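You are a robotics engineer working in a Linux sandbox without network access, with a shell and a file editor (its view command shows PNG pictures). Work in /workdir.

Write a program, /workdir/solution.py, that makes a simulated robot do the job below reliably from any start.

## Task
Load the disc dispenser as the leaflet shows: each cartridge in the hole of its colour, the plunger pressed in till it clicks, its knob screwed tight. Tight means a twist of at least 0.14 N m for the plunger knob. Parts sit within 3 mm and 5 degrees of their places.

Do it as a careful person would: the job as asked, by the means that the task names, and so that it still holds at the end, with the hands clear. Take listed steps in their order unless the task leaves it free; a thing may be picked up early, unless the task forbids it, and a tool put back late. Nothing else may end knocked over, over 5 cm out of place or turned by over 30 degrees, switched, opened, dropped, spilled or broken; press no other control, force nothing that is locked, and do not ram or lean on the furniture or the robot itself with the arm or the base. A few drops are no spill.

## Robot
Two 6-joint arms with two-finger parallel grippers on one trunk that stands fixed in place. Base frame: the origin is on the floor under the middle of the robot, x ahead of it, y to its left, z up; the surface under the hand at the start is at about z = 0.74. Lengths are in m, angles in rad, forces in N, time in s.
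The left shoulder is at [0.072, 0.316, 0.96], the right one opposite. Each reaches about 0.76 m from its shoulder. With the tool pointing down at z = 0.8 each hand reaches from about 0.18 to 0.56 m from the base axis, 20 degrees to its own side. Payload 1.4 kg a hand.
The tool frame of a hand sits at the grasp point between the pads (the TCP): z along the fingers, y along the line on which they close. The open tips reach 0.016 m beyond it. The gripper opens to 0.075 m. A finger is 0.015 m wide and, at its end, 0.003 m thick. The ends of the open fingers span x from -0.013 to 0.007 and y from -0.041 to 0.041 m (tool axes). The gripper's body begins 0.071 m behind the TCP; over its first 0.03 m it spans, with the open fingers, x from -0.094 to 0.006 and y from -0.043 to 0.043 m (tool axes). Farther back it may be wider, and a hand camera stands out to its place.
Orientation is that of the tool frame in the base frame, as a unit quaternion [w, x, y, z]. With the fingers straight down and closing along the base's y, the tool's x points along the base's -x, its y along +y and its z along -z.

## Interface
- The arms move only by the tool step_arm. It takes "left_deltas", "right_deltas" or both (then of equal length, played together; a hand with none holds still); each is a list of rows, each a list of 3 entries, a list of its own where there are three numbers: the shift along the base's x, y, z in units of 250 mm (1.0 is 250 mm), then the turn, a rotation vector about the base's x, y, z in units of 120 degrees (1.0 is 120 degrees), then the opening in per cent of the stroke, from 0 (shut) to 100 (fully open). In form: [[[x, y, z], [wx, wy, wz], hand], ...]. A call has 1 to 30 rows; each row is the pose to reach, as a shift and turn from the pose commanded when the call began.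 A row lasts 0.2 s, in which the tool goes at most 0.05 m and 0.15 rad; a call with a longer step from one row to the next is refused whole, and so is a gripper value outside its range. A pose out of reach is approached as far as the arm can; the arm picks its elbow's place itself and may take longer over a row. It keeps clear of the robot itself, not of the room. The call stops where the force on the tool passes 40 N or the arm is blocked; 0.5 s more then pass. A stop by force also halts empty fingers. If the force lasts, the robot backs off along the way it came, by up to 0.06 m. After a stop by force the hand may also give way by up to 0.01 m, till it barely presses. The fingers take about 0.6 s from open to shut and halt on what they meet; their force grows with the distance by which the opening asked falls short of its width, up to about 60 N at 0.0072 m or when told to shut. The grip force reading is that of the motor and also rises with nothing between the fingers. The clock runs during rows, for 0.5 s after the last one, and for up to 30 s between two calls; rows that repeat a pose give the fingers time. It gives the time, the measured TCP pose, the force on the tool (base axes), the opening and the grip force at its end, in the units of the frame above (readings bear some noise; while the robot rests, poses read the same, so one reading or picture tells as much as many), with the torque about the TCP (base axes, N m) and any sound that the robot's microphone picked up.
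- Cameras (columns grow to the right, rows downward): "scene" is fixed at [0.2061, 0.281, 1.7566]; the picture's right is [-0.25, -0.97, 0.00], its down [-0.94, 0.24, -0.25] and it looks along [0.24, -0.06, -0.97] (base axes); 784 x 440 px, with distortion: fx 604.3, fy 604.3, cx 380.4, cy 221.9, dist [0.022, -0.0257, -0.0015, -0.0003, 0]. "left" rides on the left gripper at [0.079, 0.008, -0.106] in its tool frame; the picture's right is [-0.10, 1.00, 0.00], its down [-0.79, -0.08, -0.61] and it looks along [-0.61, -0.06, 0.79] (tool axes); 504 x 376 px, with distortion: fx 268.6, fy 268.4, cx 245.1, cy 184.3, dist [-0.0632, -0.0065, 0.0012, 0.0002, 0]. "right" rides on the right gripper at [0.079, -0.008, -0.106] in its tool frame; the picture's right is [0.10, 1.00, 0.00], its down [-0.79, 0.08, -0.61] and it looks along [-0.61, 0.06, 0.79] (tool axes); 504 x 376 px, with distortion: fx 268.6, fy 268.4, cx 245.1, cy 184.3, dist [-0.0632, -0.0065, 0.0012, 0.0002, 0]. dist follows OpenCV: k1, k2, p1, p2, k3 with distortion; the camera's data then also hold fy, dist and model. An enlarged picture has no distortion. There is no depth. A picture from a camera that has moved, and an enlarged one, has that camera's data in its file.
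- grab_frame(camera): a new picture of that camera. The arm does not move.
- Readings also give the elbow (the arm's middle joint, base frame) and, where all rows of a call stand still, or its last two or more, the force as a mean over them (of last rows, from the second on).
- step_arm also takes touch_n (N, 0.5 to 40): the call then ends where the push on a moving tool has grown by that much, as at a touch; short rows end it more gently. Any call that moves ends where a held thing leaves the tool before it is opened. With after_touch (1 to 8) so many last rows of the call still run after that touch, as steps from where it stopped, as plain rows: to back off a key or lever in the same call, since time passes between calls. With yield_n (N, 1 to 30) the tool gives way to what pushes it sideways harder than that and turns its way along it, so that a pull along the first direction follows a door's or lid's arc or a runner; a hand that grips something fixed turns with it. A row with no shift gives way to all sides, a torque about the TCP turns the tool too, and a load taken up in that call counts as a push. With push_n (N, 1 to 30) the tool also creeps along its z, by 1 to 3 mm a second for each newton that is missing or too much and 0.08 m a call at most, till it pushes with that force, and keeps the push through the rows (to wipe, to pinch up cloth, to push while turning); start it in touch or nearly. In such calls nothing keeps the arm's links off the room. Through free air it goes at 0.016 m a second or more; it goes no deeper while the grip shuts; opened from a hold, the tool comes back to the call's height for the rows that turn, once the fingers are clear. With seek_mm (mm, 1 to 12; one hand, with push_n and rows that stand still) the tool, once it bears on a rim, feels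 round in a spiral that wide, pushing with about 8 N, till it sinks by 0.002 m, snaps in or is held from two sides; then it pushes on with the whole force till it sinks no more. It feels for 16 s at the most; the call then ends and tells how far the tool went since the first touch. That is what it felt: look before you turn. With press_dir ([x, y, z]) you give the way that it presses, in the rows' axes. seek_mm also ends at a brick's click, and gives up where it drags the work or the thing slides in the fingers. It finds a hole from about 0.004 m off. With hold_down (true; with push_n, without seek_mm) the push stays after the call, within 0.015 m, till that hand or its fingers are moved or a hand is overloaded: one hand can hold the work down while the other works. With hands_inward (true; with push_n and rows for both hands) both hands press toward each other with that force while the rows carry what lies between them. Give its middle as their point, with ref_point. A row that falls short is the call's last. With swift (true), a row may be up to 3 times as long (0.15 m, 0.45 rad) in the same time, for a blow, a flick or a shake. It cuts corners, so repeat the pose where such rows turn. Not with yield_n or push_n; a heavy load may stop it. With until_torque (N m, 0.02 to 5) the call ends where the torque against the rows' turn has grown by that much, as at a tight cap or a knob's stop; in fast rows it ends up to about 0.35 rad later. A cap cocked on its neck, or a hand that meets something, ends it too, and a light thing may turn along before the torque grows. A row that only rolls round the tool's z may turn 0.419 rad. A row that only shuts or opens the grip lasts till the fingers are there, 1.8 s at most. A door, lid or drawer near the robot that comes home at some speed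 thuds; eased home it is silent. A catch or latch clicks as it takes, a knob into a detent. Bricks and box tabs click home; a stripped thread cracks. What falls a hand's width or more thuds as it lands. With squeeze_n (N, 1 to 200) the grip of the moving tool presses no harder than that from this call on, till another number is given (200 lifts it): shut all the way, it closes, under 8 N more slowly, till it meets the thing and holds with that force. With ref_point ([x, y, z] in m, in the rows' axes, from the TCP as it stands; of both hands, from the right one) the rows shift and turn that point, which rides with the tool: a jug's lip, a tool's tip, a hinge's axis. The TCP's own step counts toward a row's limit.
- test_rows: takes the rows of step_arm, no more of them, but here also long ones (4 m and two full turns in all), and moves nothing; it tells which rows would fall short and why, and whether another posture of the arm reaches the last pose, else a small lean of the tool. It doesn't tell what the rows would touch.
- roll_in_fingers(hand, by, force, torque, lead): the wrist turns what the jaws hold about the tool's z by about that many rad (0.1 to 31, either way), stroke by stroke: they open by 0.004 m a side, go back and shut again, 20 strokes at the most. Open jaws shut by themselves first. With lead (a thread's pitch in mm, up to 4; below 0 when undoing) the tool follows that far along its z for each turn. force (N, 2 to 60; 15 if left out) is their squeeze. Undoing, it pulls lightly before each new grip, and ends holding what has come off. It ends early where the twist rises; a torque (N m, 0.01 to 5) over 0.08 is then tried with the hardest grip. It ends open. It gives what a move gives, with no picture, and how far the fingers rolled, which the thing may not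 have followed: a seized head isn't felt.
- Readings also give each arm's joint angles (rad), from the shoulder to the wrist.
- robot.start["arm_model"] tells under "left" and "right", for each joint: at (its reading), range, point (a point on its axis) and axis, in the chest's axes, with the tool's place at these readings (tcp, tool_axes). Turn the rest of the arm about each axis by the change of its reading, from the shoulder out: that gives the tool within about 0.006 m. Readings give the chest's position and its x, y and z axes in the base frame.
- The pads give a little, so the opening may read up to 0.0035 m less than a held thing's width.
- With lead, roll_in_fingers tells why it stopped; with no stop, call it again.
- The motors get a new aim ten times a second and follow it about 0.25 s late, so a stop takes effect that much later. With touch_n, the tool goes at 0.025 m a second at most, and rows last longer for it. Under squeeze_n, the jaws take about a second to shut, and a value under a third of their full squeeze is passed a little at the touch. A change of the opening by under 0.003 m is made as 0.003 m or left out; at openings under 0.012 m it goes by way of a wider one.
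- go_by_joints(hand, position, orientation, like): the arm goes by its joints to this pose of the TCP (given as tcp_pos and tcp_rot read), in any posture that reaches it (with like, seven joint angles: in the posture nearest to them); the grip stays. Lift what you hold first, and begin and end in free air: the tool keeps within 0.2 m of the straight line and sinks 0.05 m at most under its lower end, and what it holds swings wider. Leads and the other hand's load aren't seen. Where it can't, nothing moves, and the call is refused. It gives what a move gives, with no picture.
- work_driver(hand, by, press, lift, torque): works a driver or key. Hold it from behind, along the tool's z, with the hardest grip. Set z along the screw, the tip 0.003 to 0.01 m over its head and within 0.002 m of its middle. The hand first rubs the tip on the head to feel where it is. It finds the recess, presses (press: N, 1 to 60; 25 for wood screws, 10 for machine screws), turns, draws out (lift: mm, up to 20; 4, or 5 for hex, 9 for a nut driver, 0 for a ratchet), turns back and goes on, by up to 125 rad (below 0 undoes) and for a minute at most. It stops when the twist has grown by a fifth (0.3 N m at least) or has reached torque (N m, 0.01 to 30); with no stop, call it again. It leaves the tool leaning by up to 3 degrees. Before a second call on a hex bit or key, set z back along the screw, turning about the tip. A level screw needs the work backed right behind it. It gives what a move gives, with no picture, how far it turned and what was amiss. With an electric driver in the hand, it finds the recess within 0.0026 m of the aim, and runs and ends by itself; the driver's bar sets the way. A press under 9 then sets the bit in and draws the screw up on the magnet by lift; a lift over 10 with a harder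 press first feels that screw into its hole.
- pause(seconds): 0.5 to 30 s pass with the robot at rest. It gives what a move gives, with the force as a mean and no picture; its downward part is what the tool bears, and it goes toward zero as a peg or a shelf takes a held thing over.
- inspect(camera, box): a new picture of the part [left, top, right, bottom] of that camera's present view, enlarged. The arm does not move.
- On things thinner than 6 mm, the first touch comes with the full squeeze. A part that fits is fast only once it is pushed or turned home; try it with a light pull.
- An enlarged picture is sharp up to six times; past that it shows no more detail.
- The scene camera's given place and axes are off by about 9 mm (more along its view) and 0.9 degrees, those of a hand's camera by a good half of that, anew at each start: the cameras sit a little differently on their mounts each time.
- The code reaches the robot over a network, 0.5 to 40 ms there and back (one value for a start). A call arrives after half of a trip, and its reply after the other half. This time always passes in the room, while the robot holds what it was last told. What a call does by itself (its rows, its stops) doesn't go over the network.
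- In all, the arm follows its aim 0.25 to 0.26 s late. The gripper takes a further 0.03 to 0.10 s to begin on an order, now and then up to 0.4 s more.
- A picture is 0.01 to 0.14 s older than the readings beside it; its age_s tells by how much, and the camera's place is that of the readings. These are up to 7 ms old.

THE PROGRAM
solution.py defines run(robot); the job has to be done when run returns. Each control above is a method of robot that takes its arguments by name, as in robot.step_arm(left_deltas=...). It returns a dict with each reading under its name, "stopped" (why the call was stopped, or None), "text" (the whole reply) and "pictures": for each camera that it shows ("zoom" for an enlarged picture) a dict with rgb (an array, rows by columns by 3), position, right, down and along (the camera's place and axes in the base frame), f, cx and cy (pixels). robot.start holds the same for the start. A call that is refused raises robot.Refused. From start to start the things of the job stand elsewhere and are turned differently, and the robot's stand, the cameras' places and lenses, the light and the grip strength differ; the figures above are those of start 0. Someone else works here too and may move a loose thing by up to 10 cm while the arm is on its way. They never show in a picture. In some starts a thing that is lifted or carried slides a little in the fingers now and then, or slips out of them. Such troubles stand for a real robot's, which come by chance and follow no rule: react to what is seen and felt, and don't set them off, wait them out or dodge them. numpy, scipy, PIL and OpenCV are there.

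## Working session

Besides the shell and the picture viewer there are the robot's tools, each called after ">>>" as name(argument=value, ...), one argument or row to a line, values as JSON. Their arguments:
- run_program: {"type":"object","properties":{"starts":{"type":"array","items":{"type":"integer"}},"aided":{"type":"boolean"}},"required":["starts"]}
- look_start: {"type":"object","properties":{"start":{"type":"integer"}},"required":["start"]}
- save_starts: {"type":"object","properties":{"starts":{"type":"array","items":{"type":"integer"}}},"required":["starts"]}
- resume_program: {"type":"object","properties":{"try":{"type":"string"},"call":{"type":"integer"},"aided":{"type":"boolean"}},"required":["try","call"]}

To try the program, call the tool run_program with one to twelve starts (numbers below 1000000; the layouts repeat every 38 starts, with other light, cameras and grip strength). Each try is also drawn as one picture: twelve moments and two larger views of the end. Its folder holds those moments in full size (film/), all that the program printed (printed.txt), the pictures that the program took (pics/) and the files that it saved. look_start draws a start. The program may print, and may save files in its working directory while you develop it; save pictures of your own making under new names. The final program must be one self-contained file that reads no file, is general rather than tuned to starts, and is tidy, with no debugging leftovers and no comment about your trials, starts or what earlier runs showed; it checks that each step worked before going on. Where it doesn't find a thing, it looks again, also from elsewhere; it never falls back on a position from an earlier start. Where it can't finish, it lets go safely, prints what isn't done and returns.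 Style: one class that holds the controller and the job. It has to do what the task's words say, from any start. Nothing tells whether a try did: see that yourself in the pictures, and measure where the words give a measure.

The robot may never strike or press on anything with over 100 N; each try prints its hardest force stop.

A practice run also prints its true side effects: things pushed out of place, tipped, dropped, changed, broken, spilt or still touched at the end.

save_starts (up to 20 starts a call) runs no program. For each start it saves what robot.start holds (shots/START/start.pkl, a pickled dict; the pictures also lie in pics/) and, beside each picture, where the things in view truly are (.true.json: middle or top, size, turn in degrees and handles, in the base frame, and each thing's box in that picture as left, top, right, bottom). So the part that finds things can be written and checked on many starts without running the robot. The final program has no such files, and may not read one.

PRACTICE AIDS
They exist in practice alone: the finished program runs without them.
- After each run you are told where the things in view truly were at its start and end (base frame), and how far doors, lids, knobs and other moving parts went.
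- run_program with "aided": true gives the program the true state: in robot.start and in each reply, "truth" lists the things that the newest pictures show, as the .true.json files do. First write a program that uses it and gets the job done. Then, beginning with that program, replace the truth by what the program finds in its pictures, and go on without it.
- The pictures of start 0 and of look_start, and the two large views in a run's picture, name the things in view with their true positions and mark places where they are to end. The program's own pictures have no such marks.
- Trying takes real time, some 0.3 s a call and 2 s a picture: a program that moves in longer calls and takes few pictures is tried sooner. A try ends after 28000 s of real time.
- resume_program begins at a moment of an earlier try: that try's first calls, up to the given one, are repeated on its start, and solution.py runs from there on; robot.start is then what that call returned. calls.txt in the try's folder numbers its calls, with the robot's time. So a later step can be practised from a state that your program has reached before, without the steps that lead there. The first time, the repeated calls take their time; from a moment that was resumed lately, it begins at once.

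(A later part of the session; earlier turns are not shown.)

View /workdir/v/a.png

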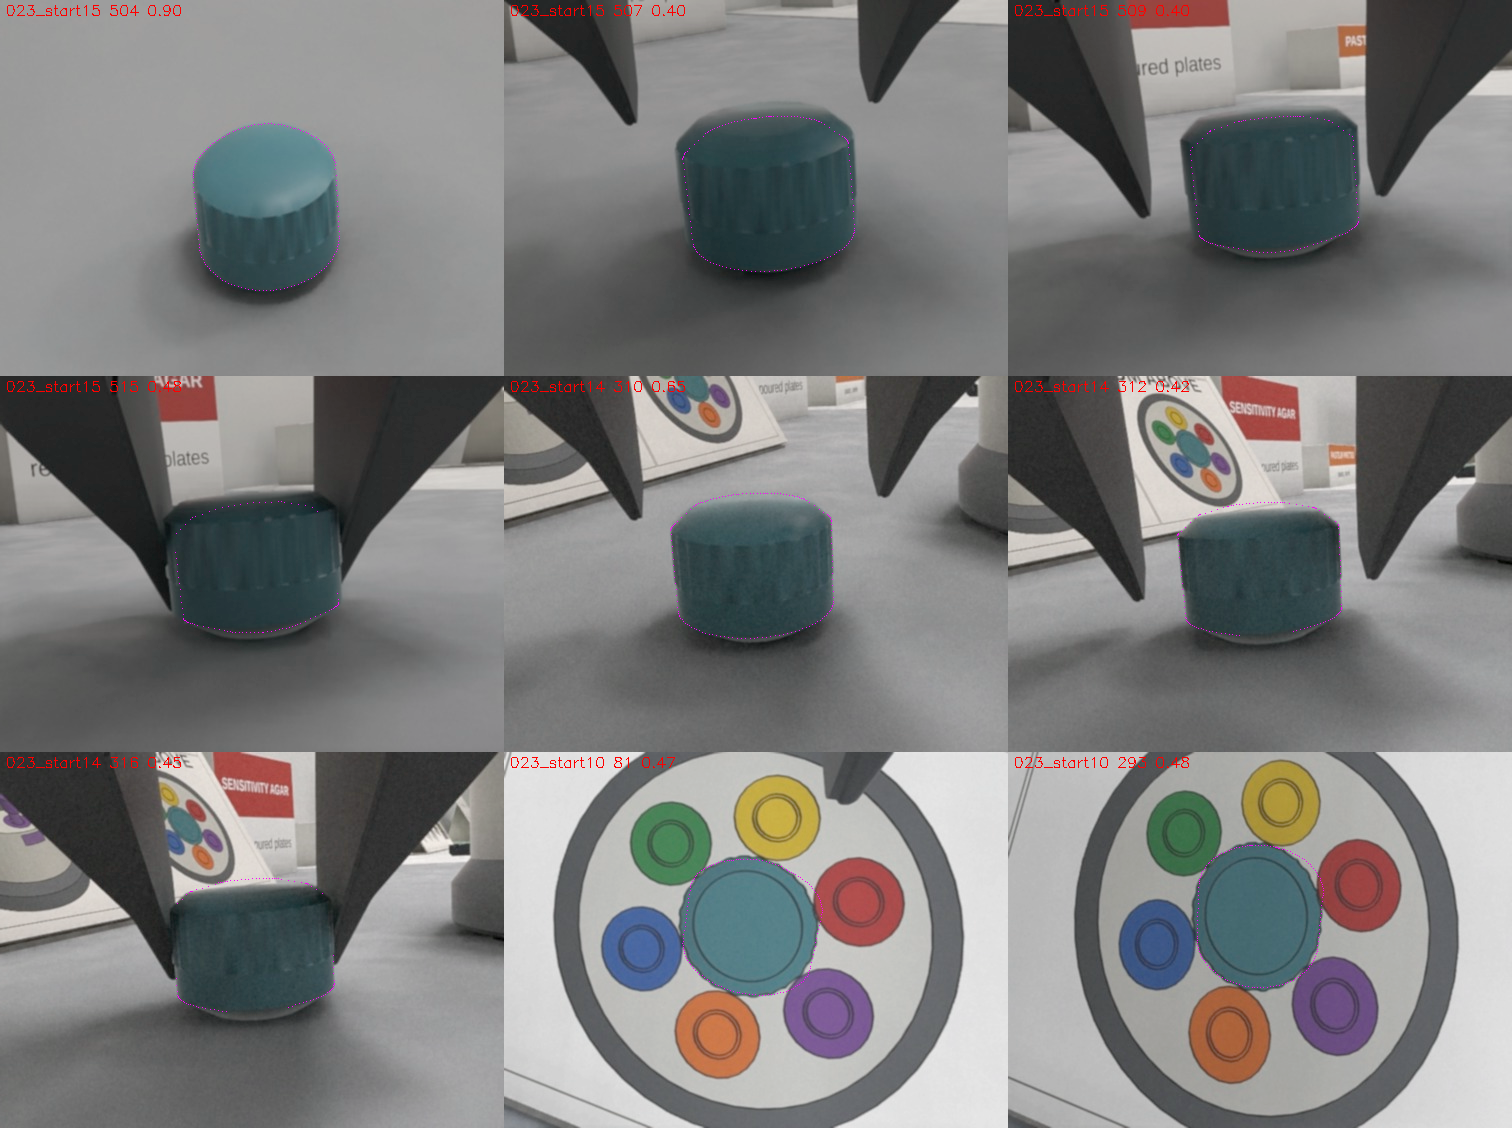

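```bash
cd /workdir && wc -l src/*.py && cat build.sh && cat src/a.py src/b.py
```

```text
  110 src/a.py
  213 src/b.py
  897 src/c.py
   37 src/dev.py
 1257 total
cat src/a.py src/b.py src/c.py src/dev.py > solution.py; python3 -c "import ast;ast.parse(open('solution.py').read())"
from collections import namedtuple
from contextlib import suppress
from itertools import chain, product

import cv2
import numpy as np
from scipy.ndimage import gaussian_filter1d
from scipy.optimize import least_squares
from scipy.spatial.transform import Rotation

UP = np.array([0.0, 0.0, 1.0])
DOWN = np.diag([-1.0, 1.0, -1.0])
SIDE = {"left": 1, "right": -1}
SHOULDER = {hand: np.array([0.06, 0.3 * side, 0.96]) for hand, side in SIDE.items()}
STROKE = 0.075
TABLE, TOP = 0.740, 0.825
HUES = {"red": 0, "orange": 21, "yellow": 47, "green": 135, "knob": 189, "blue": 219, "purple": 276}
LABEL = {name: i for i, name in enumerate(HUES)}
RINGS = ["red", "yellow", "green", "blue", "orange", "purple"]
ORDER = ["green", "yellow", "red", "purple", "orange", "blue", "plunger", "knob"]
Shape = namedtuple("Shape", "length radius hold opening squeeze standing seat mouth")
SHAPES = {colour: Shape(0.084, 0.007, 0.008, 0.028, 35, 0.829, 0.029, 0.055) for colour in RINGS}
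SHAPES["plunger"] = Shape(0.116, 0.011, 0.022, 0.036, 55, 0.861, 0.066, 0.050)
SHAPES["knob"] = Shape(0.031, 0.0202, 0.012, 0.060, 35, 0.771, 0.086, 0.011)
PAD = np.array([-0.002, 0.0, 0.004])
TIP = np.array([0.005, 0.0, 0.0158])
CLEAR = 0.94
LEAD = 0.00125
FRICTION, TIGHT = 0.14, 0.33
LOOKOUTS = [(0.48, 0.22), (0.5, 0.0), (0.5, -0.22), (0.62, -0.1), (0.34, -0.1), (0.34, 0.15), (0.62, 0.2), (0.6, -0.36), (0.4, -0.42),
            (0.45, 0.42)]
STIFFNESS = np.array([80.0, 80.0, 80.0, 10.0, 10.0, 10.0])
JOINT_LOW = np.array([-2.0, -1.2, 0.8, -1.47, -1.42, -1.98])
JOINT_HIGH = np.array([2.0, 1.95, 2.9, 1.47, 1.42, 1.98])


def turn(vector):
    return Rotation.from_rotvec(vector).as_matrix()


def rotvec(matrix):
    return Rotation.from_matrix(matrix).as_rotvec()


def about(axis, angle):
    c, s = np.cos(angle), np.sin(angle)
    i, j = (axis + 1) % 3, (axis + 2) % 3
    matrix = np.eye(3)
    matrix[i, i], matrix[i, j], matrix[j, i], matrix[j, j] = c, -s, s, c
    return matrix


def attitude(yaw, pitch):
    return about(2, yaw) @ about(1, -pitch) @ DOWN


def forward(shoulder, q):
    plane, hang = about(2, q[0]), about(1, q[1] + q[2] + q[3] - np.pi)
    wrist = (np.array([0.02, 0, 0]) + about(1, q[1]) @ [0, 0, 0.264]
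             + about(1, q[1] + q[2] - np.pi / 2) @ [0.245, 0, 0.06] + hang @ [0, 0, -0.074])
    R = plane @ hang @ about(0, q[4]) @ about(2, q[5]) @ DOWN
    return shoulder + plane @ wrist + R @ [0.044, 0, 0.1663], R


def inverse(shoulder, p, R):
    """Joint angles for a tool pose. The elbow stays bent, as the arm is unsteady when stretched out."""
    wrist = p - R @ [0.044, 0, 0.1663] - shoulder
    yaw = np.arctan2(wrist[1], wrist[0])
    M = about(2, -yaw) @ R @ DOWN
    hang, lean, roll = np.arctan2(M[0, 2], M[2, 2]), -np.arcsin(M[1, 2]), np.arctan2(M[1, 0], M[1, 1])
    r, z = np.hypot(*wrist[:2]) - 0.02 + 0.074 * np.sin(hang), wrist[2] + 0.074 * np.cos(hang)
    upper, fore = 0.264, np.hypot(0.245, 0.06)
    bend = np.arccos(np.clip((r * r + z * z - upper ** 2 - fore ** 2) / (2 * upper * fore), -1, 0.88))
    lift = np.arctan2(r, z) - np.arctan2(fore * np.sin(bend), upper + fore * np.cos(bend))
    elbow = bend + np.arctan2(0.06, 0.245)
    return np.array([yaw, lift, elbow, hang + np.pi - lift - elbow, lean, roll])


def project(pic, points):
    local = (np.asarray(points) - pic["p"]) @ pic["R"]
    return local[..., :2] / np.maximum(local[..., 2:], 1e-3) * pic["f"] + pic["centre"]


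def ray(pic, uv):
    flat = (np.asarray(uv, float) - pic["centre"]) / pic["f"]
    return np.concatenate([flat, np.ones_like(flat[..., :1])], -1) @ pic["R"].T


def classify(image):
    hsv = cv2.cvtColor(np.ascontiguousarray(image, np.float32), cv2.COLOR_RGB2HSV)
    apart = np.abs((np.arange(361)[:, None] - np.array(list(HUES.values())) + 180) % 360 - 180)
    table = np.where(apart.min(1) < 25, apart.argmin(1), -1)
    label = table[hsv[..., 0].astype(int)]
    vividness = np.minimum(hsv[..., 1] / 0.27, hsv[..., 1] * hsv[..., 2] / 16)
    return np.where(vividness > np.where(label == LABEL["knob"], 0.6, 1), label, -1)


def develop(raw, p, R):
    image = cv2.GaussianBlur(raw["rgb"].astype(np.float32), (0, 0), 0.7)
    pixels = image[::4, ::4].reshape(-1, 3)
    grey = pixels[(pixels.min(1) > 0.8 * pixels.max(1)) & (pixels.min(1) > 40)]
    if len(grey):
        image /= np.median(grey / grey.mean(1, keepdims=True), 0)
    return {"image": image, "label": classify(image), "p": p, "R": R, "f": raw["f"],
            "centre": np.array([raw["cx"], raw["cy"]])}


def sample(image, uv, outside=np.nan, how=cv2.INTER_LINEAR):
    uv = np.ascontiguousarray(uv, np.float32)
    return cv2.remap(image, uv, None, how, borderValue=(outside,) * 3)


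def rim(radius, z, angles, centre=(0, 0)):
    """Points on a circle about the z axis, with their tangents and outward directions."""
    out = np.c_[np.cos(angles), np.sin(angles), np.zeros(len(angles))]
    return np.hstack([out * radius + [*centre, z], np.cross(UP, out), out])


def hole_place(colour):
    angle = RINGS.index(colour) * np.pi / 3
    return 0.033 * np.array([np.cos(angle), np.sin(angle), 0])


def body_outline(eye):
    angles = np.linspace(0, 2 * np.pi, 40, endpoint=False)
    return [(rim(0.0123, 0, angles, hole_place(colour)[:2]), colour) for colour in RINGS]


def profile_of(name):
    """Radius and height (mm, from the top) of a part's corners, with the look of the face that follows each."""
    if name == "plunger":
        return [(0, -0.2, "metal"), (2.8, -0.2, "metal"), (3.6, -1, "metal"), (3.6, -12.1, "grey"), (9.75, -12.1, "grey"),
                (10.75, -13.1, "grey"), (10.75, -65.8, "grey"), (6.8, -65.8, "dark"), (6.8, -115, "dark"),
                (5.8, -115.9, "dark"), (0, -115.9, None)]
    if name == "knob":
        return [(0, 0, name), (8, -0.5, name), (15, -2.2, name), (20.2, -6.4, name), (20, -27.3, name), (11, -31, name),
                (0, -31, None)]
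    return [(0, -0.1, name), (5.8, -0.1, name), (6.87, -1.2, name), (6.87, -15.9, None), (5, -15.9, name), (5, -51, None),
            (4.9, -51, "clear"), (4.9, -83, "clear"), (3.9, -83.9, "clear"), (0, -83.9, None)]


def solid_outline(profile, eye):
    """The silhouette of a turned part as seen from the eye, both in the part's own frame."""
    corners = np.array([corner[:2] for corner in profile]) / 1000
    runs = np.diff(corners, axis=0)
    normals = runs[:, ::-1] * [-1, 1] / np.linalg.norm(runs, axis=1, keepdims=True)
    bearing, away = np.arctan2(eye[1], eye[0]), np.hypot(eye[0], eye[1])
    limits = (normals * (corners[:-1] - [0, eye[2]])).sum(1)
    parts = []
    for i, (_, _, kind) in enumerate(profile[:-1]):
        if kind is None:
            continue
        if abs(limits[i]) < abs(normals[i, 0]) * away:
            count = int(np.linalg.norm(runs[i]) / 0.0015)
            for side in (-1, 1):
                angle = bearing + side * np.arccos(limits[i] / (normals[i, 0] * away))
                axes = np.array([[np.cos(angle), np.sin(angle), 0], UP])
                spots = corners[i] + (np.arange(count)[:, None] + 0.5) / max(count, 1) * runs[i]
                parts.append((np.hstack([spots @ axes, np.tile(np.r_[runs[i] @ axes, normals[i] @ axes], (count, 1))]), kind))
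        if i + 1 < len(runs) and runs[i] @ normals[i + 1] > 0:
            angles = np.arange(0, 2 * np.pi, 0.001 / corners[i + 1, 0])
            facing = normals[i:i + 2, :1] * away * np.cos(angles) > limits[i:i + 2, None]
            arc = rim(*corners[i + 1], bearing + angles[facing[0] != facing[1]])
            mean = normals[i] + normals[i + 1]
            arc[:, 6:] = arc[:, 6:] * mean[0] + UP * mean[1]
            parts.append((arc, kind))
    shown = []
    for part, kind in parts:
        sight = part[:, None, :3] + (eye - part[:, None, :3]) * np.linspace(0.004, 0.2, 30)[:, None]
        radius = np.interp(-sight[..., 2], -corners[:, 1], corners[:, 0], 0, 0)
        shown.append((part[(np.hypot(sight[..., 0], sight[..., 1]) > radius - 0.0002).all(1)], kind))
    return shown


def outline_lines(pic, p, R, outline):
    """Where an outline's points show in a picture, their outward normals, and how they follow the pose."""
    parts = outline(R.T @ (pic["p"] - p))
    model = np.vstack([part for part, _ in parts])
    kinds = np.repeat([kind for _, kind in parts], [len(part) for part, _ in parts])
    points = p + model[:, :3] @ R.T
    uv = project(pic, points)
    along = project(pic, points + 1e-4 * model[:, 3:6] @ R.T) - uv
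    normal = along[:, ::-1] * [1, -1] / (np.linalg.norm(along, axis=1, keepdims=True) + 1e-12)
    normal *= np.sign(((project(pic, points + 1e-4 * model[:, 6:] @ R.T) - uv) * normal).sum(1))[:, None]
    moves = [e + 0 * points for e in np.eye(3)] + [np.cross(e, points - p) for e in np.eye(3)]
    J = np.array([((project(pic, points + 1e-5 * m) - uv) * normal).sum(1) / 1e-5 for m in moves]).T
    shown = ((uv > 3) & (uv < np.subtract(pic["label"].shape[::-1], 4))).all(1)
    if "hidden" in pic:
        shown &= ~pic["hidden"](points)
    return uv[shown], normal[shown], J[shown], kinds[shown]


def edge_peaks(pic, uv, normal, kinds, reach):
    """How well each pixel along the normals passes for the outline's edge (0 to 1), and that edge's exact offset."""
    steps = np.arange(-reach - 3, reach + 4)
    lines = uv[:, None] + steps[:, None] * normal[:, None]
    tangent = normal[:, None, ::-1] * [1, -1]
    profile = sum(sample(pic["image"], lines + t * tangent) for t in (-1.5, 0, 1.5)) / 3
    slope = np.nan_to_num(np.linalg.norm(profile[:, 3:-1] - profile[:, 1:-3], axis=-1))
    before, peak, after = slope[:, :-2], slope[:, 1:-1], slope[:, 2:]
    inner, outer = np.nan_to_num(profile[:, :-6]), np.nan_to_num(profile[:, 6:])
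    colour = np.array([LABEL.get(kind, -1) for kind in kinds])[:, None]
    inside, outside = classify(inner), classify(outer)
    fits = (inside == colour) & ((outside != colour) | (colour < 0))
    fits &= ~np.isin(kinds, ["grey", "dark"])[:, None] | (inner.sum(-1) < outer.sum(-1))
    faint = np.where(np.isin(kinds, ["clear", "knob"]), 3.0, 8.0)[:, None]
    alien = (inside >= 0) & (inside != colour) & (kinds != "clear")[:, None] | (outside == colour) & (colour >= 0)
    strength = peak ** 2 / (peak ** 2 + faint ** 2) * np.select([fits, alien], [1, 0.1], 0.4) * (peak >= before) * (peak > after)
    return strength, steps[3:-3] + 0.5 * (after - before) / np.maximum(2 * peak - before - after, 1e-6)


def fit_outline(pic, p, R, outline, spread):
    """The pose near (p, R) at which an outline lies on a picture's edges, and the share of it that does.

    The columns of spread are the shifts and turns by which the pose may well be off.
    """
    def pose(x):
        return p + spread[:3] @ x, turn(spread[3:] @ x) @ R

    noise = np.random.default_rng(0).standard_normal((3000, 6))
    noise[0] = 0
    x, cloud = np.zeros(6), 1.2 * np.eye(6)
    for _ in range(5):
        uv, normal, J, kinds = outline_lines(pic, *pose(x), outline)
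        if len(uv) < 12:
            return p, R, 0.0
        steps = noise @ cloud
        shifts = steps @ (J @ spread).T
        reach, blur = min(int(3.5 * shifts.std(0).max()) + 3, 150), max(0.12 * shifts.std(), 0.8)
        strength = gaussian_filter1d(edge_peaks(pic, uv, normal, kinds, reach)[0], blur, mode="constant") * 2.5 * blur
        cells = np.clip(np.rint(shifts).astype(int) + reach, 0, 2 * reach)
        score = np.minimum(strength, 1)[np.arange(len(uv)), cells].mean(1) - 0.004 * ((x + steps) ** 2).sum(1)
        best = steps[np.argsort(-score)[:40]]
        x = x + best[0]
        cloud = np.linalg.cholesky((best - best[0]).T @ (best - best[0]) / len(best) + 1e-6 * np.eye(6)).T * 0.7
    for _ in range(3):
        uv, normal, J, kinds = outline_lines(pic, *pose(x), outline)
        if len(uv) < 12:
            return p, R, 0.0
        strength, offset = edge_peaks(pic, uv, normal, kinds, 4)
        nearest = np.arange(len(uv)), (strength * np.exp(-offset.clip(-9, 9) ** 2 / 6)).argmax(1)
        strength, offset = strength[nearest], offset[nearest].clip(-9, 9)
        miss = offset
        for _ in range(4):
            weight = np.sqrt(strength / (1 + (miss / 0.6) ** 2))
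            step = np.linalg.lstsq(np.vstack([J @ spread * weight[:, None], np.eye(6)]), np.r_[offset * weight, -x], rcond=None)[0]
            miss = offset - J @ spread @ step
        x = x + step
    return *pose(x), float(np.sum(strength * (np.abs(miss) < 1)) / max(len(uv), 40))


def leeway(shifts, turns, axes=np.eye(3)):
    """A spread for fit_outline: shifts (mm) along and turns (degrees) about the given axes."""
    return np.kron(np.eye(2), axes) * np.r_[np.broadcast_to(shifts, 3) / 1000, np.radians(np.broadcast_to(turns, 3))]


def spot_upright(pic, name, near, radius, count):
    """Places for the top of an upright part at which a picture shows a patch of its colour and build."""
    shape, cell = SHAPES[name], 0.001 if radius < 0.05 else 0.002
    grid = plan_grid(near, radius, near[2], cell)
    side = np.cross(UP, grid - pic["p"])
    side *= shape.radius / np.linalg.norm(side, axis=-1, keepdims=True)
    if name == "plunger":
        likeness = -np.log(pic["image"].mean(2) + 10) - (pic["label"] >= 0)
        depths = [0.016, 0.03, 0.045, 0.06, 0.073, 0.078]
    else:
        likeness = (pic["label"] == LABEL[name]).astype(float)
        depths = np.linspace(0.002, min(shape.length - 0.008, 0.045), 5)
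    likeness = cv2.GaussianBlur(likeness.astype(np.float32), (0, 0), 1)
    left, *inside, right = [np.mean([sample(likeness, project(pic, grid - UP * z + side * s)) for z in depths], 0)
                            for s in (-1.4, -0.45, 0.45, 1.4)]
    beyond = sample(likeness, project(pic, grid + 1.4 * np.cross(side, UP) + 0.003 * UP))
    score = np.mean(inside, 0) - 0.75 * np.maximum(left, right) - 0.25 * beyond
    return [(grid[i], np.eye(3)) for i in summits(score, 0.1, count, int(0.015 / cell))]


def plan_grid(near, radius, height, cell):
    ticks = np.arange(-int(radius / cell), int(radius / cell) + 1) * cell
    return np.stack(np.broadcast_arrays(near[0] + ticks, near[1] + ticks[:, None], height), -1)


def summits(score, floor, count, apart):
    """The cells of the highest separate peaks of a map."""
    score, cells = np.nan_to_num(score, nan=floor), []
    while len(cells) < count and score.max() > floor:
        row, column = np.unravel_index(score.argmax(), score.shape)
        cells.append((row, column))
        score[max(row - apart, 0):row + apart, max(column - apart, 0):column + apart] = floor
    return cells


def spot_body(pic, near, radius, count):
    """Poses of the body at which a picture shows its six coloured rings."""
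    cell = 0.002
    grid = plan_grid(near, radius + 0.05, near[2], cell)
    label = sample(pic["label"].astype(np.float32), project(pic, grid), -1, cv2.INTER_NEAREST)
    spread = np.hypot(*np.meshgrid(*[np.arange(-9, 10) * cell] * 2))
    ring, surround = (spread < 0.013) & (spread > 0.007), (spread < 0.018) & (spread > 0.014)
    kernel = (ring / ring.sum() - 0.7 * surround / surround.sum()).astype(np.float32)
    cover = [cv2.filter2D((label == LABEL[colour]).astype(np.float32), -1, kernel) for colour in RINGS]
    cover = np.clip(cover, 0, 0.7) / 0.7 / len(RINGS)
    best, heading = np.zeros(label.shape), np.zeros(label.shape)
    for yaw in np.radians(np.arange(0, 360, 5)):
        shifts = [np.round(about(2, yaw) @ hole_place(colour) / cell).astype(int) for colour in RINGS]
        score = sum(np.roll(c, (-s[1], -s[0]), (0, 1)) for c, s in zip(cover, shifts))
        heading[score > best] = yaw
        best = np.maximum(best, score)
    return [(grid[i], about(2, heading[i])) for i in summits(best, 0.15, count, 6)]


def spot_tips(grey, expected):
    """Where the two dark fingers end, near the pixels at which they are expected."""
    tips = []
    for u, v in expected.astype(int):
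        left, top = max(u - 70, 0), max(v - 70, 0)
        window = grey[top:v + 80, left:u + 70]
        dark = window < (np.percentile(window[-30:], 10) + np.median(window[:30])) / 2
        _, parts = cv2.connectedComponents(dark.astype(np.uint8))
        rows, columns = np.nonzero(parts == 1 + np.bincount(parts[-1], minlength=2)[1:].argmax())
        if not len(rows) or rows.min() == 0:
            return None
        tips.append([left + columns[rows < rows.min() + 4].mean(), top + rows.min() - 0.5])
    return np.array(tips)
```

```bash
cd /workdir && sed -n 1,480p src/c.py
```

```text
def hand_points(opening):
    """Points on the fingers, the gripper's body and its camera (tool frame), each with the room it should have."""
    fingers = [[x, side * (opening / 2 + out * (0.003 + 0.2 * back)), 0.016 - back, 0.005]
               for back in np.linspace(0, 0.08, 11) for x in np.linspace(-0.007 - back, 0.006, 2 + int(back / 0.012))
               for side in (-1, 1) for out in (0, 1)]
    housing = [[x, y, -0.071, 0.015] for x in np.linspace(-0.094, 0.006, 6) for y in np.linspace(-0.043, 0.043, 5)]
    camera = [[x, y, z, 0.025] for x in (0.04, 0.07, 0.1) for y in (-0.02, 0, 0.02) for z in (-0.13, -0.1)]
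    return np.array(fingers + housing + camera)


def clearance(points, posts):
    """How far points are from the table and from upright posts (x, y, radius, bottom, top); negative inside them."""
    aside = np.linalg.norm(points[..., None, :2] - posts[:, :2], axis=-1) - posts[:, 2]
    beyond = np.maximum(points[..., None, 2] - posts[:, 4], posts[:, 3] - points[..., None, 2])
    apart = np.hypot(np.maximum(aside, 0), np.maximum(beyond, 0)) + np.minimum(np.maximum(aside, beyond), 0)
    return np.minimum(apart.min(-1, initial=1), points[..., 2] - TABLE)


def posts_of(name, p, R):
    """A thing as a few upright posts."""
    if name == "body":
        return [[*p[:2], 0.054, TABLE, p[2]]]
    shape, slant = SHAPES[name], np.hypot(*R[:2, 2])
    if name == "plunger" and slant < 0.1:
        return [[*p[:2], radius, p[2] - low, p[2] - high] for radius, low, high in
                [(0.004, 0.011, 0), (0.011, 0.066, 0.011), (0.007, 0.116, 0.066)]]
    ends = p - np.linspace(0, shape.length, 2 + int(8 * slant))[:, None] * R[:, 2]
    return [[*(a + b)[:2] / 2, shape.radius, min(a[2], b[2]) - shape.radius * slant, max(a[2], b[2]) + shape.radius * slant]
            for a, b in zip(ends, ends[1:])]


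def grasp_pose(name, p, R, tool_R):
    return p - R[:, 2] * SHAPES[name].hold - tool_R @ PAD, tool_R


def carry_lift(name, p):
    """How far a part with its top at p has to rise to pass over everything."""
    return max((0.905 if name == "knob" else 0.878) + SHAPES[name].length - p[2], 0.02)


def bearing(shoulder, point):
    line = point - shoulder
    return np.arctan2(line[1], line[0])


def swivelled(p, R, centre, angle):
    return centre + about(2, angle) @ (p - centre), about(2, angle) @ R


def level(R):
    return about(2, np.arctan2(R[1, 0], R[0, 0]))


def backed_off(p, R, point):
    """The TCP place near p, at the same height, from which the hand's camera has a point well in view."""
    inward = np.r_[R[:2, 0], 0]
    return p + inward * max((point - p) @ R[:, 0] - 0.03, 0) / (inward @ inward)


class Loader:
    def __init__(self, robot):
        self.robot = robot
        self.state = dict(robot.start)
        self.lens = {name: dict(raw) for name, raw in robot.start["pictures"].items()}
        self.shoulder = dict(SHOULDER)
        self.aim, self.mount, self.offset, self.drag, self.bias, self.opening = {}, {}, {}, {}, {}, {}
        for hand in SIDE:
            self.aim[hand] = self.motors(hand)
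            self.offset[hand], self.bias[hand] = np.zeros(6), np.zeros(6)
            self.drag[hand] = np.array([6, 22, 14, 12, 11, 12]) / 1000
            self.opening[hand] = STROKE
            p, R = self.tool(hand)
            raw = self.lens[hand]
            axes = np.array([raw["right"], raw["down"], raw["along"]]).T
            self.mount[hand] = R.T @ (raw["position"] - p), turn(rotvec(R.T @ axes))
        self.calibrated, self.parked, self.astray = [], set(), set(SIDE)
        self.poses, self.stands, self.placed = {}, {}, []
        self.hand, self.held, self.heard = "left", None, ""

    # Moving an arm

    def motors(self, hand):
        j, side = self.state[hand + "_joint angles"], SIDE[hand]
        return np.array([-side * j[0], j[1], j[3], j[4], side * (j[5] - np.pi / 2), side * j[6]])

    def tool(self, hand=None):
        hand = hand or self.hand
        return forward(self.shoulder[hand], self.motors(hand) + self.offset[hand])

    def angles(self, p, R, hand=None):
        """The motor angles for a tool pose."""
        hand = hand or self.hand
        return inverse(self.shoulder[hand], p, R) - self.offset[hand]

    def levers(self, q, point=None):
        """How the TCP, or another point that rides with the tool, follows each motor at these angles."""
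        shoulder, q = self.shoulder[self.hand], q + self.offset[self.hand]
        p, R = forward(shoulder, q)
        local = np.zeros(3) if point is None else R.T @ (point - p)
        moved = [forward(shoulder, q + 1e-5 * e) for e in np.eye(6)]
        return np.array([p1 - p + (R1 - R) @ local for p1, R1 in moved]).T / 1e-5

    def width(self):
        return self.state[self.hand + "_width"]

    def read(self, reply):
        self.state.update(reply)
        self.heard += reply.get("heard") or ""
        return reply

    def command(self, aims, **options):
        """Send the motors through these angles."""
        hand, shoulder, rows = self.hand, SHOULDER[self.hand], []
        self.parked.discard(hand)
        for aim in aims:
            last = rows[-1] if rows else self.aim[hand]
            (p0, R0), (p1, R1) = forward(shoulder, last), forward(shoulder, aim)
            count = int(max(np.linalg.norm(p1 - p0) / 0.045, np.linalg.norm(rotvec(R1 @ R0.T)) / 0.135)) + 1
            rows += list(np.linspace(last, aim, count + 1)[1:])
        for chunk in np.array_split(rows, (len(rows) + 29) // 30):
            p0, R0 = forward(shoulder, self.aim[hand])
            deltas = [[((p - p0) / 0.25).tolist(), (rotvec(R @ R0.T) / np.radians(120)).tolist(),
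                       float(100 * self.opening[hand] / STROKE)] for p, R in (forward(shoulder, q) for q in chunk)]
            reply = self.read(self.robot.step_arm(**{hand + "_deltas": deltas}, **options))
            self.aim[hand] = chunk[-1]
            if reply["stopped"]:
                self.guess_aim()
                raise RuntimeError(reply["stopped"])

    def guess_aim(self):
        """After a stop, tell roughly from the motors' effort at which angles they now aim."""
        hand, reply = self.hand, self.read(self.robot.pause(seconds=2))
        q, force = self.motors(hand), reply.get(hand + "_mean force", reply[hand + "_wrist_force"])
        self.aim[hand] = q - np.r_[force @ self.levers(q)[:, :3], 0, 0, 0] / STIFFNESS
        self.astray.add(hand)

    def find_aim(self):
        """Rock the free arm either way: what the motors aim at lies midway between the places where it rests."""
        hand, centre, ends = self.hand, self.aim[self.hand], []
        for way in (-1, 1, -1):
            self.command([centre + way * np.array([0.03, 0.06, -0.06, 0.05, 0.05, 0.05])] * 5)
            ends.append(self.motors(hand))
        self.say('  aim off by', hand, ((np.mean(ends[1:], 0) + self.bias[hand] - centre) * 1000).round(), (np.diff(ends[1:], axis=0) * 500).round())
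        self.aim[hand] = self.aim[hand] + np.mean(ends[1:], 0) + self.bias[hand] - centre
        self.astray.discard(hand)

    def drive(self, path, learn=True, push=0):
        """Follow a path of motor angles, leading each joint by its friction and by what a downward push takes."""
        hand = self.hand
        path = np.vstack([self.motors(hand), np.clip(path, JOINT_LOW - [0, 0, 0.1, 0, 0, 0] - 0.04, JOINT_HIGH + 0.04)])
        lead = np.clip(np.diff(path, axis=0) * (len(path) - 1) / 0.002, -1, 1)
        centres = path + self.bias[hand]
        if push:
            centres -= [push * self.levers(q)[2] / STIFFNESS for q in path]
        aims = centres[1:] + lead * self.drag[hand]
        first = centres[0] + 0.8 * lead[0] * self.drag[hand]
        rest = centres[-1] + 0.4 * lead[-1] * self.drag[hand]
        settling = 5 if path[:, 2].min() < 1 and np.ptp(path[:, 2]) > 0.1 else 2
        self.command([first, *aims, *[aims[-1]] * settling, rest])
        if learn and hand not in self.astray:
            short = np.clip(path[-1] - self.motors(hand), -0.01, 0.01) * (np.abs(lead[-1]) == 1)
            self.bias[hand] += 0.2 * short
            self.drag[hand] = np.clip(self.drag[hand] + 0.2 * short * lead[-1], 0.002, 0.045)

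    def move(self, p, R=None, pace=0.03, **options):
        """Take the TCP to a pose, sweeping round the shoulder."""
        shoulder, (p0, R0) = self.shoulder[self.hand], self.tool()
        sweep = bearing(shoulder, p) - bearing(shoulder, p0)
        end, R = swivelled(p, R0 if R is None else R, shoulder, -sweep)
        twist = self.angles(end, R)[5] - self.angles(p0, R0)[5]
        swing = rotvec(about(2, -twist) @ R @ R0.T)
        count = int(max(np.linalg.norm(p - p0) / pace, (abs(twist) + np.linalg.norm(swing)) / 0.11)) + 2
        shares = np.linspace(0, 1, count + 1)[1:]
        shares = 0.5 * shares + 0.25 * (1 - np.cos(np.pi * shares))
        self.drive([self.angles(p0 + s * (end - p0), about(2, s * twist) @ turn(s * swing) @ R0) + [s * sweep, 0, 0, 0, 0, 0]
                    for s in shares], **options)

    def swivel(self, centre, angle, sink=0.0, push=0):
        """Turn the hand about the upright through a point."""
        p, R = self.tool()
        shares = np.linspace(0, 1, int(abs(angle) / 0.11) + 2)[1:]
        self.drive([self.angles(*swivelled(p - s * sink * UP, R, centre, s * angle)) for s in shares], learn=False, push=push)

    def nudge(self, change, **options):
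        self.drive([self.motors(self.hand) + change], **options)

    def press(self, force):
        self.nudge(np.zeros(6), learn=False, push=force)

    def rise(self, height=CLEAR, **options):
        p = self.tool()[0]
        if p[2] < height - 0.008:
            self.move(np.r_[p[:2], height], **options)

    def grip(self, opening, force=None):
        self.opening[self.hand] = opening
        self.command([self.aim[self.hand]] * 3, **({"squeeze_n": force} if force else {}))

    def park(self):
        if self.hand not in self.parked:
            self.rise()
            self.move(np.array([0.24, 0.46 * SIDE[self.hand], 0.99]), attitude(0, 0.1))
            if self.hand in self.astray:
                self.find_aim()
            self.parked.add(self.hand)

    def use(self, hand):
        """Go on with this hand, which has to be empty; the other one is parked."""
        if hand != self.hand or hand in self.astray:
            self.park()
            self.hand = hand

    # Seeing

    def camera(self, name):
        raw = self.lens[name]
        if name in SIDE:
            p, R = self.tool(name)
            p, R = p + R @ self.mount[name][0], R @ self.mount[name][1]
        else:
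            p, R = raw["position"], np.array([raw["right"], raw["down"], raw["along"]]).T
        return {"p": p, "R": R, "f": raw["f"], "centre": np.array([raw["cx"], raw["cy"]])}

    def look(self, points, margin, name=None):
        """An enlarged picture of some points and a margin round them."""
        name = name or self.hand
        camera = self.camera(name)
        points = np.atleast_2d(points)
        uv = project(camera, points)
        pad = margin * camera["f"] / np.maximum((points - camera["p"]) @ camera["R"][:, 2:], 0.05)
        size = np.array(self.lens[name]["rgb"].shape[1::-1])
        low = np.clip((uv - pad).min(0), 0, size - 40)
        high = np.clip((uv + pad).max(0), low + 40, size)
        raw = self.robot.inspect(camera=name, box=[int(v) for v in (*low, *high)])["pictures"]["zoom"]
        return develop(raw, camera["p"], camera["R"])

    def target(self, name):
        """Where a part's top belongs."""
        p, R = self.poses["body"]
        return p + R @ (UP * SHAPES[name].seat + (hole_place(name) if name in RINGS else 0)), R

    def pose(self, name):
        return self.held_pose() if self.held and self.held[0] == name else self.poses[name]

    def height(self, name):
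        """How far above its place a part's top was last known to be."""
        p, R = self.target(name)
        return (self.pose(name)[0] - p) @ R[:, 2]

    def entered(self, name):
        """Whether a part was last known to be in its hole, or on the stud."""
        if name not in self.poses:
            return False
        (p, R), height = self.target(name), self.height(name)
        aside = np.linalg.norm(self.pose(name)[0] - p - height * R[:, 2])
        return bool(aside < 0.008 and -0.008 < height < SHAPES[name].mouth - 0.002)

    def posts(self, without):
        """All that is known to be on the table or in the hand, but for one thing."""
        poses = {**self.poses, **{name: self.target(name) for name in self.placed}}
        if self.held:
            poses[self.held[0]] = self.held_pose()
        posts = [post for name, pose in poses.items() if name != without for post in posts_of(name, *pose)]
        return np.reshape(posts + list(self.stands.values()), (-1, 5))

    def fit(self, pic, name, p, R, spread):
        """Fit a thing's outline, leaving out what the fingers and the other things hide."""
        posts, (tool_p, tool_R), gap = self.posts(name), self.tool(), self.width() / 2 - 0.0006
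        posts = posts[np.linalg.norm(posts[:, :2] - p[:2], axis=1) < 0.2]

        def hidden(points):
            sight = pic["p"] - points
            sight /= np.linalg.norm(sight, axis=1, keepdims=True)
            lines = points[:, None] + sight[:, None] * np.arange(0.002, 0.13, 0.005)[:, None]
            x, y, z = np.moveaxis((lines - tool_p) @ tool_R, -1, 0)
            fingers = (x < 0.008) & (x > z - 0.026) & (z < 0.017) & (np.abs(y) > gap) & (np.abs(y) < gap + 0.007 - 0.2 * z)
            return (fingers | (clearance(lines, posts) < 0)).any(1)

        outline = body_outline if name == "body" else lambda eye: solid_outline(profile_of(name), eye)
        result = fit_outline({**pic, "hidden": hidden}, p, R, outline, spread)
        self.note(name, {**pic, "hidden": hidden}, result, outline)
        return result

    def fingertips(self):
        p, R = self.tool()
        return p + (TIP + np.outer([-0.5, 0.5], [0, STROKE + 0.0031, 0])) @ R.T

    def fit_mount(self, pics):
        """Find the camera's place on the hand from the open fingertips, which alone stay dark in all pictures."""
        (p, R), tips = self.tool(), self.fingertips()
        seen = spot_tips(np.max([pic["image"].mean(2) for pic in pics], 0), project(pics[-1], tips))
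        if seen is None:
            return False
        rays, gap = ray(pics[-1], seen), tips[1] - tips[0]
        rays *= np.linalg.lstsq(np.c_[-rays[0], rays[1]], gap, rcond=None)[0][:, None]
        if np.linalg.norm(rays[1] - rays[0] - gap) > 0.002:
            return False
        self.mount[self.hand] = R.T @ ((tips - rays).mean(0) - p), self.mount[self.hand][1]
        return True

    def see_body(self, radius=0.015, near=None):
        tracking = near is None and radius < 0.02
        near = self.poses["body"][0] if near is None else near
        pic = self.look(near, 0.045 + radius)
        if self.hand in self.calibrated:
            spreads, heights = [leeway([3, 3, 2.5], [0.8, 0.8, 2])], [near[2] if tracking else TOP]
        else:
            spreads, heights = [leeway([6, 6, 10], [5, 5, 3])] * 2, [TOP, TOP + 0.025, TOP - 0.025]
        known = [(near, level(self.poses["body"][1]))] if tracking else []
        spotted = (pose for height in heights for pose in spot_body(pic, np.r_[near[:2], height], radius, 2))
        for p, R in chain(known, spotted):
            for spread in spreads:
                p, R, share = self.fit(pic, "body", p, R, spread)
            if share > 0.5:
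                self.poses["body"] = p, R
                return True
        return False

    def look_at(self, name, p, R, margin=0.012):
        return self.look([p, p - R[:, 2] * SHAPES[name].length], SHAPES[name].radius + margin)

    def see_part(self, name, radius=0.0, pose=None, least=0.3):
        """Find a standing part at or round a pose, trying farther along the line of sight while it fits badly."""
        p, R = pose or self.poses[name]
        pic = self.look_at(name, p, R, 0.012 + radius)
        sight = (p - pic["p"]) / np.linalg.norm(p - pic["p"])
        axes = about(2, np.arctan2(sight[1], sight[0]))
        spots = spot_upright(pic, name, p, radius, 2) if radius else []
        tries = [((p, R), 0.0025 * axes[:, 0], 0.72), *[(at, 0.008 * axes[:, 0], 0.72) for at in [(p, R), *spots]],
                 *[(at, 0.016 * sight, 0.6) for at in [(p, R), *spots[:1]]]]
        best = least - 0.05
        for at, depth, enough in tries:
            if best < enough:
                spread = leeway([0, 2.5, 1.5], [1, 1, 0], axes)
                spread[:3, 0] = depth
                p, R, share = self.fit(pic, name, *at, spread)
                if share > best + 0.05:
                    best, self.poses[name] = share, (p, R)
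        return best > least

    def see_seated(self, name, height):
        """Whether a part shows in its hole or on the stud, about that far above its place."""
        if not self.see_body():
            return False
        p, R = self.target(name)
        p = p + height * R[:, 2]
        p, R, share = self.fit(self.look_at(name, p, R), name, p, R, leeway([0.4, 0.4, 4], [0.7, 0.7, 0]))
        if share > 0.3:
            self.poses[name] = p, R
        return share > 0.3

    def follow(self, name, radius=0.0):
        """Look at a part anew. One that sits in the body is followed by way of the body."""
        if not self.entered(name):
            return self.see_part(name, radius)
        height, seen = self.height(name), self.see_body(max(radius, 0.015))
        p, R = self.target(name)
        self.poses[name] = p + height * R[:, 2], R
        return seen

    def held_pose(self):
        p, R = self.tool()
        return p + R @ self.held[1], R @ self.held[2]

    def take_hold(self, name):
        (p, R), (tool_p, tool_R) = self.poses[name], self.tool()
        self.held = name, tool_R.T @ (p - tool_p) * [1, 0, 1], tool_R.T @ R

    def see_held(self, whole=False):
        """Check that the part is still in the fingers, and see how it has slid and pivoted there.

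        Its distance from the camera is trusted only when its whole length shows.
        """
        name, (p, R), (tool_p, tool_R) = self.held[0], self.held_pose(), self.tool()
        if self.width() < min(1.1 * SHAPES[name].radius, 0.0065):
            self.poses[name], self.held = (p, R), None
            raise RuntimeError(f"the {name} part is not in the fingers")
        pic, best = self.look_at(name, p, R), 0.2
        axes = np.c_[np.cross(tool_R[:, 1], R[:, 2]), tool_R[:, 1], R[:, 2]]
        for slide, pivot in [(1, 1), (5, 5), (7, 20)]:
            spread = leeway([slide * (1 if whole and name != "knob" else 0.1), 0.4, slide], [0.5, pivot, 0], axes)
            spread[:3, 4] = np.cross(spread[3:, 4], p - tool_p - tool_R @ PAD)
            seen_p, seen_R, share = self.fit(pic, name, p, R, spread)
            if share > best + 0.05:
                best, self.held = share, (name, tool_R.T @ (seen_p - tool_p), tool_R.T @ seen_R)
            if best > 0.7 or (best > 0.35 and pivot > 1):
                break
        return best > 0.2

    # Finding things

    def view(self, point, swing=0.0, pitch=0.45, away=0.22, height=CLEAR):
        """Bring the hand's camera to look at a point, from as near that direction as the arm allows."""
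        for ease in np.arange(0, 1.01, 0.05):
            R = attitude(bearing(SHOULDER[self.hand], point) + swing * (1 - ease ** 2), pitch + ease * (0.9 - pitch))
            sight = R @ [-0.35, 0, 0.94]
            p = point - sight * max(away, 0.15 / -sight[2]) - R @ self.mount[self.hand][0]
            p[2] = max(p[2], height)
            if self.strain(self.hand, p, R) < 1.5:
                self.rise(height)
                self.move(p, R)
                return True
        return False

    def nearer_hand(self, point):
        return min(self.calibrated or SIDE, key=lambda hand: np.linalg.norm(point - SHOULDER[hand]) - 0.08 * (hand == self.hand))

    def find_body(self):
        """Find the body anywhere: by the hand's camera as it stands, by the scene camera, by looking round."""
        if "body" in self.poses and self.see_body(0.12):
            return
        middle, height = np.array([0.48, 0, TOP]), self.tool()[0][2] if self.held else CLEAR
        leads = [p for p, _ in spot_body(self.look(middle, 0.5, "scene"), middle, 0.45, 1)]
        leads += [self.poses["body"][0]] if "body" in self.poses else []
        for swing in (0, 0.7, -0.7):
            for point in leads + [np.array([x, y, TOP]) for x, y in LOOKOUTS]:
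                if not self.held:
                    self.use(self.nearer_hand(point))
                if self.view(point, swing, away=0.28, height=height) and self.see_body(0.14, point):
                    return
        raise LookupError("the dispenser body was not found")

    def identify(self, pic, name, near):
        """Take a closer look at what may be a part in a picture, standing in its block or on the table."""
        shape = SHAPES[name]
        for in_block, height in [(True, shape.standing), (False, TABLE + shape.length)][name == "knob":]:
            for p, R in spot_upright(pic, name, np.r_[near[:2], height], 0.22, 3 if in_block else 2):
                if np.linalg.norm((p - self.poses["body"][0])[:2]) < 0.06:
                    continue
                if in_block:
                    self.stands[name] = [*p[:2], 0.028, TABLE, 0.777]
                if self.see_part(name, 0.012, (p, R), 0.45 if name == "knob" else 0.55):
                    return True
                self.stands.pop(name, None)
        return False

    def search(self, names):
        """Look for parts round where they were last seen, then all over the table."""
        missing = list(names)
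        leads = [self.poses[name][0][:2] for name in names[:1] if name in self.poses]
        for name in names:
            self.poses.pop(name, None)
            self.stands.pop(name, None)
        lookouts = sorted(LOOKOUTS[:4], key=lambda xy: -xy[1] * SIDE[self.hand]) + LOOKOUTS[4:]
        for swing in (0, 0.8, -0.8):
            for x, y in leads + lookouts:
                point = np.array([x, y, 0.78])
                self.use(self.nearer_hand(point))
                self.opening[self.hand] = STROKE
                if not self.view(point, swing, away=0.33):
                    continue
                pic = self.look(point, 0.3)
                self.wide(pic)
                missing = [name for name in missing if not self.identify(pic, name, point)]
                if names[0] not in missing and (len(names) < len(ORDER) or not missing):
                    return
            if names[0] not in missing:
                return
        raise LookupError(f"the {names[0]} part was not found")

    def fit_arm(self, sightings):
        """Find the joints' offsets and the camera's mounting with which the body stands still and level in all sightings.

        The shoulder is shifted so that the TCP's reading stays true with the hand hanging straight ahead.
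        """
        hand, (mount_p, mount_R) = self.hand, self.mount[self.hand]
        ahead = SHOULDER[hand] + [0.35, 0, 0]
        home = inverse(SHOULDER[hand], ahead, DOWN)

        def shoulder(x):
            return ahead - forward(np.zeros(3), home + x[:6])[0] + x[12] * UP

        def mount(x):
            return TIP + x[6:9] + turn(x[9:12]) @ (mount_p - TIP), turn(x[9:12]) @ mount_R

        def bodies(x):
            camera_p, camera_R = mount(x)
            for q, p, R in sightings:
```

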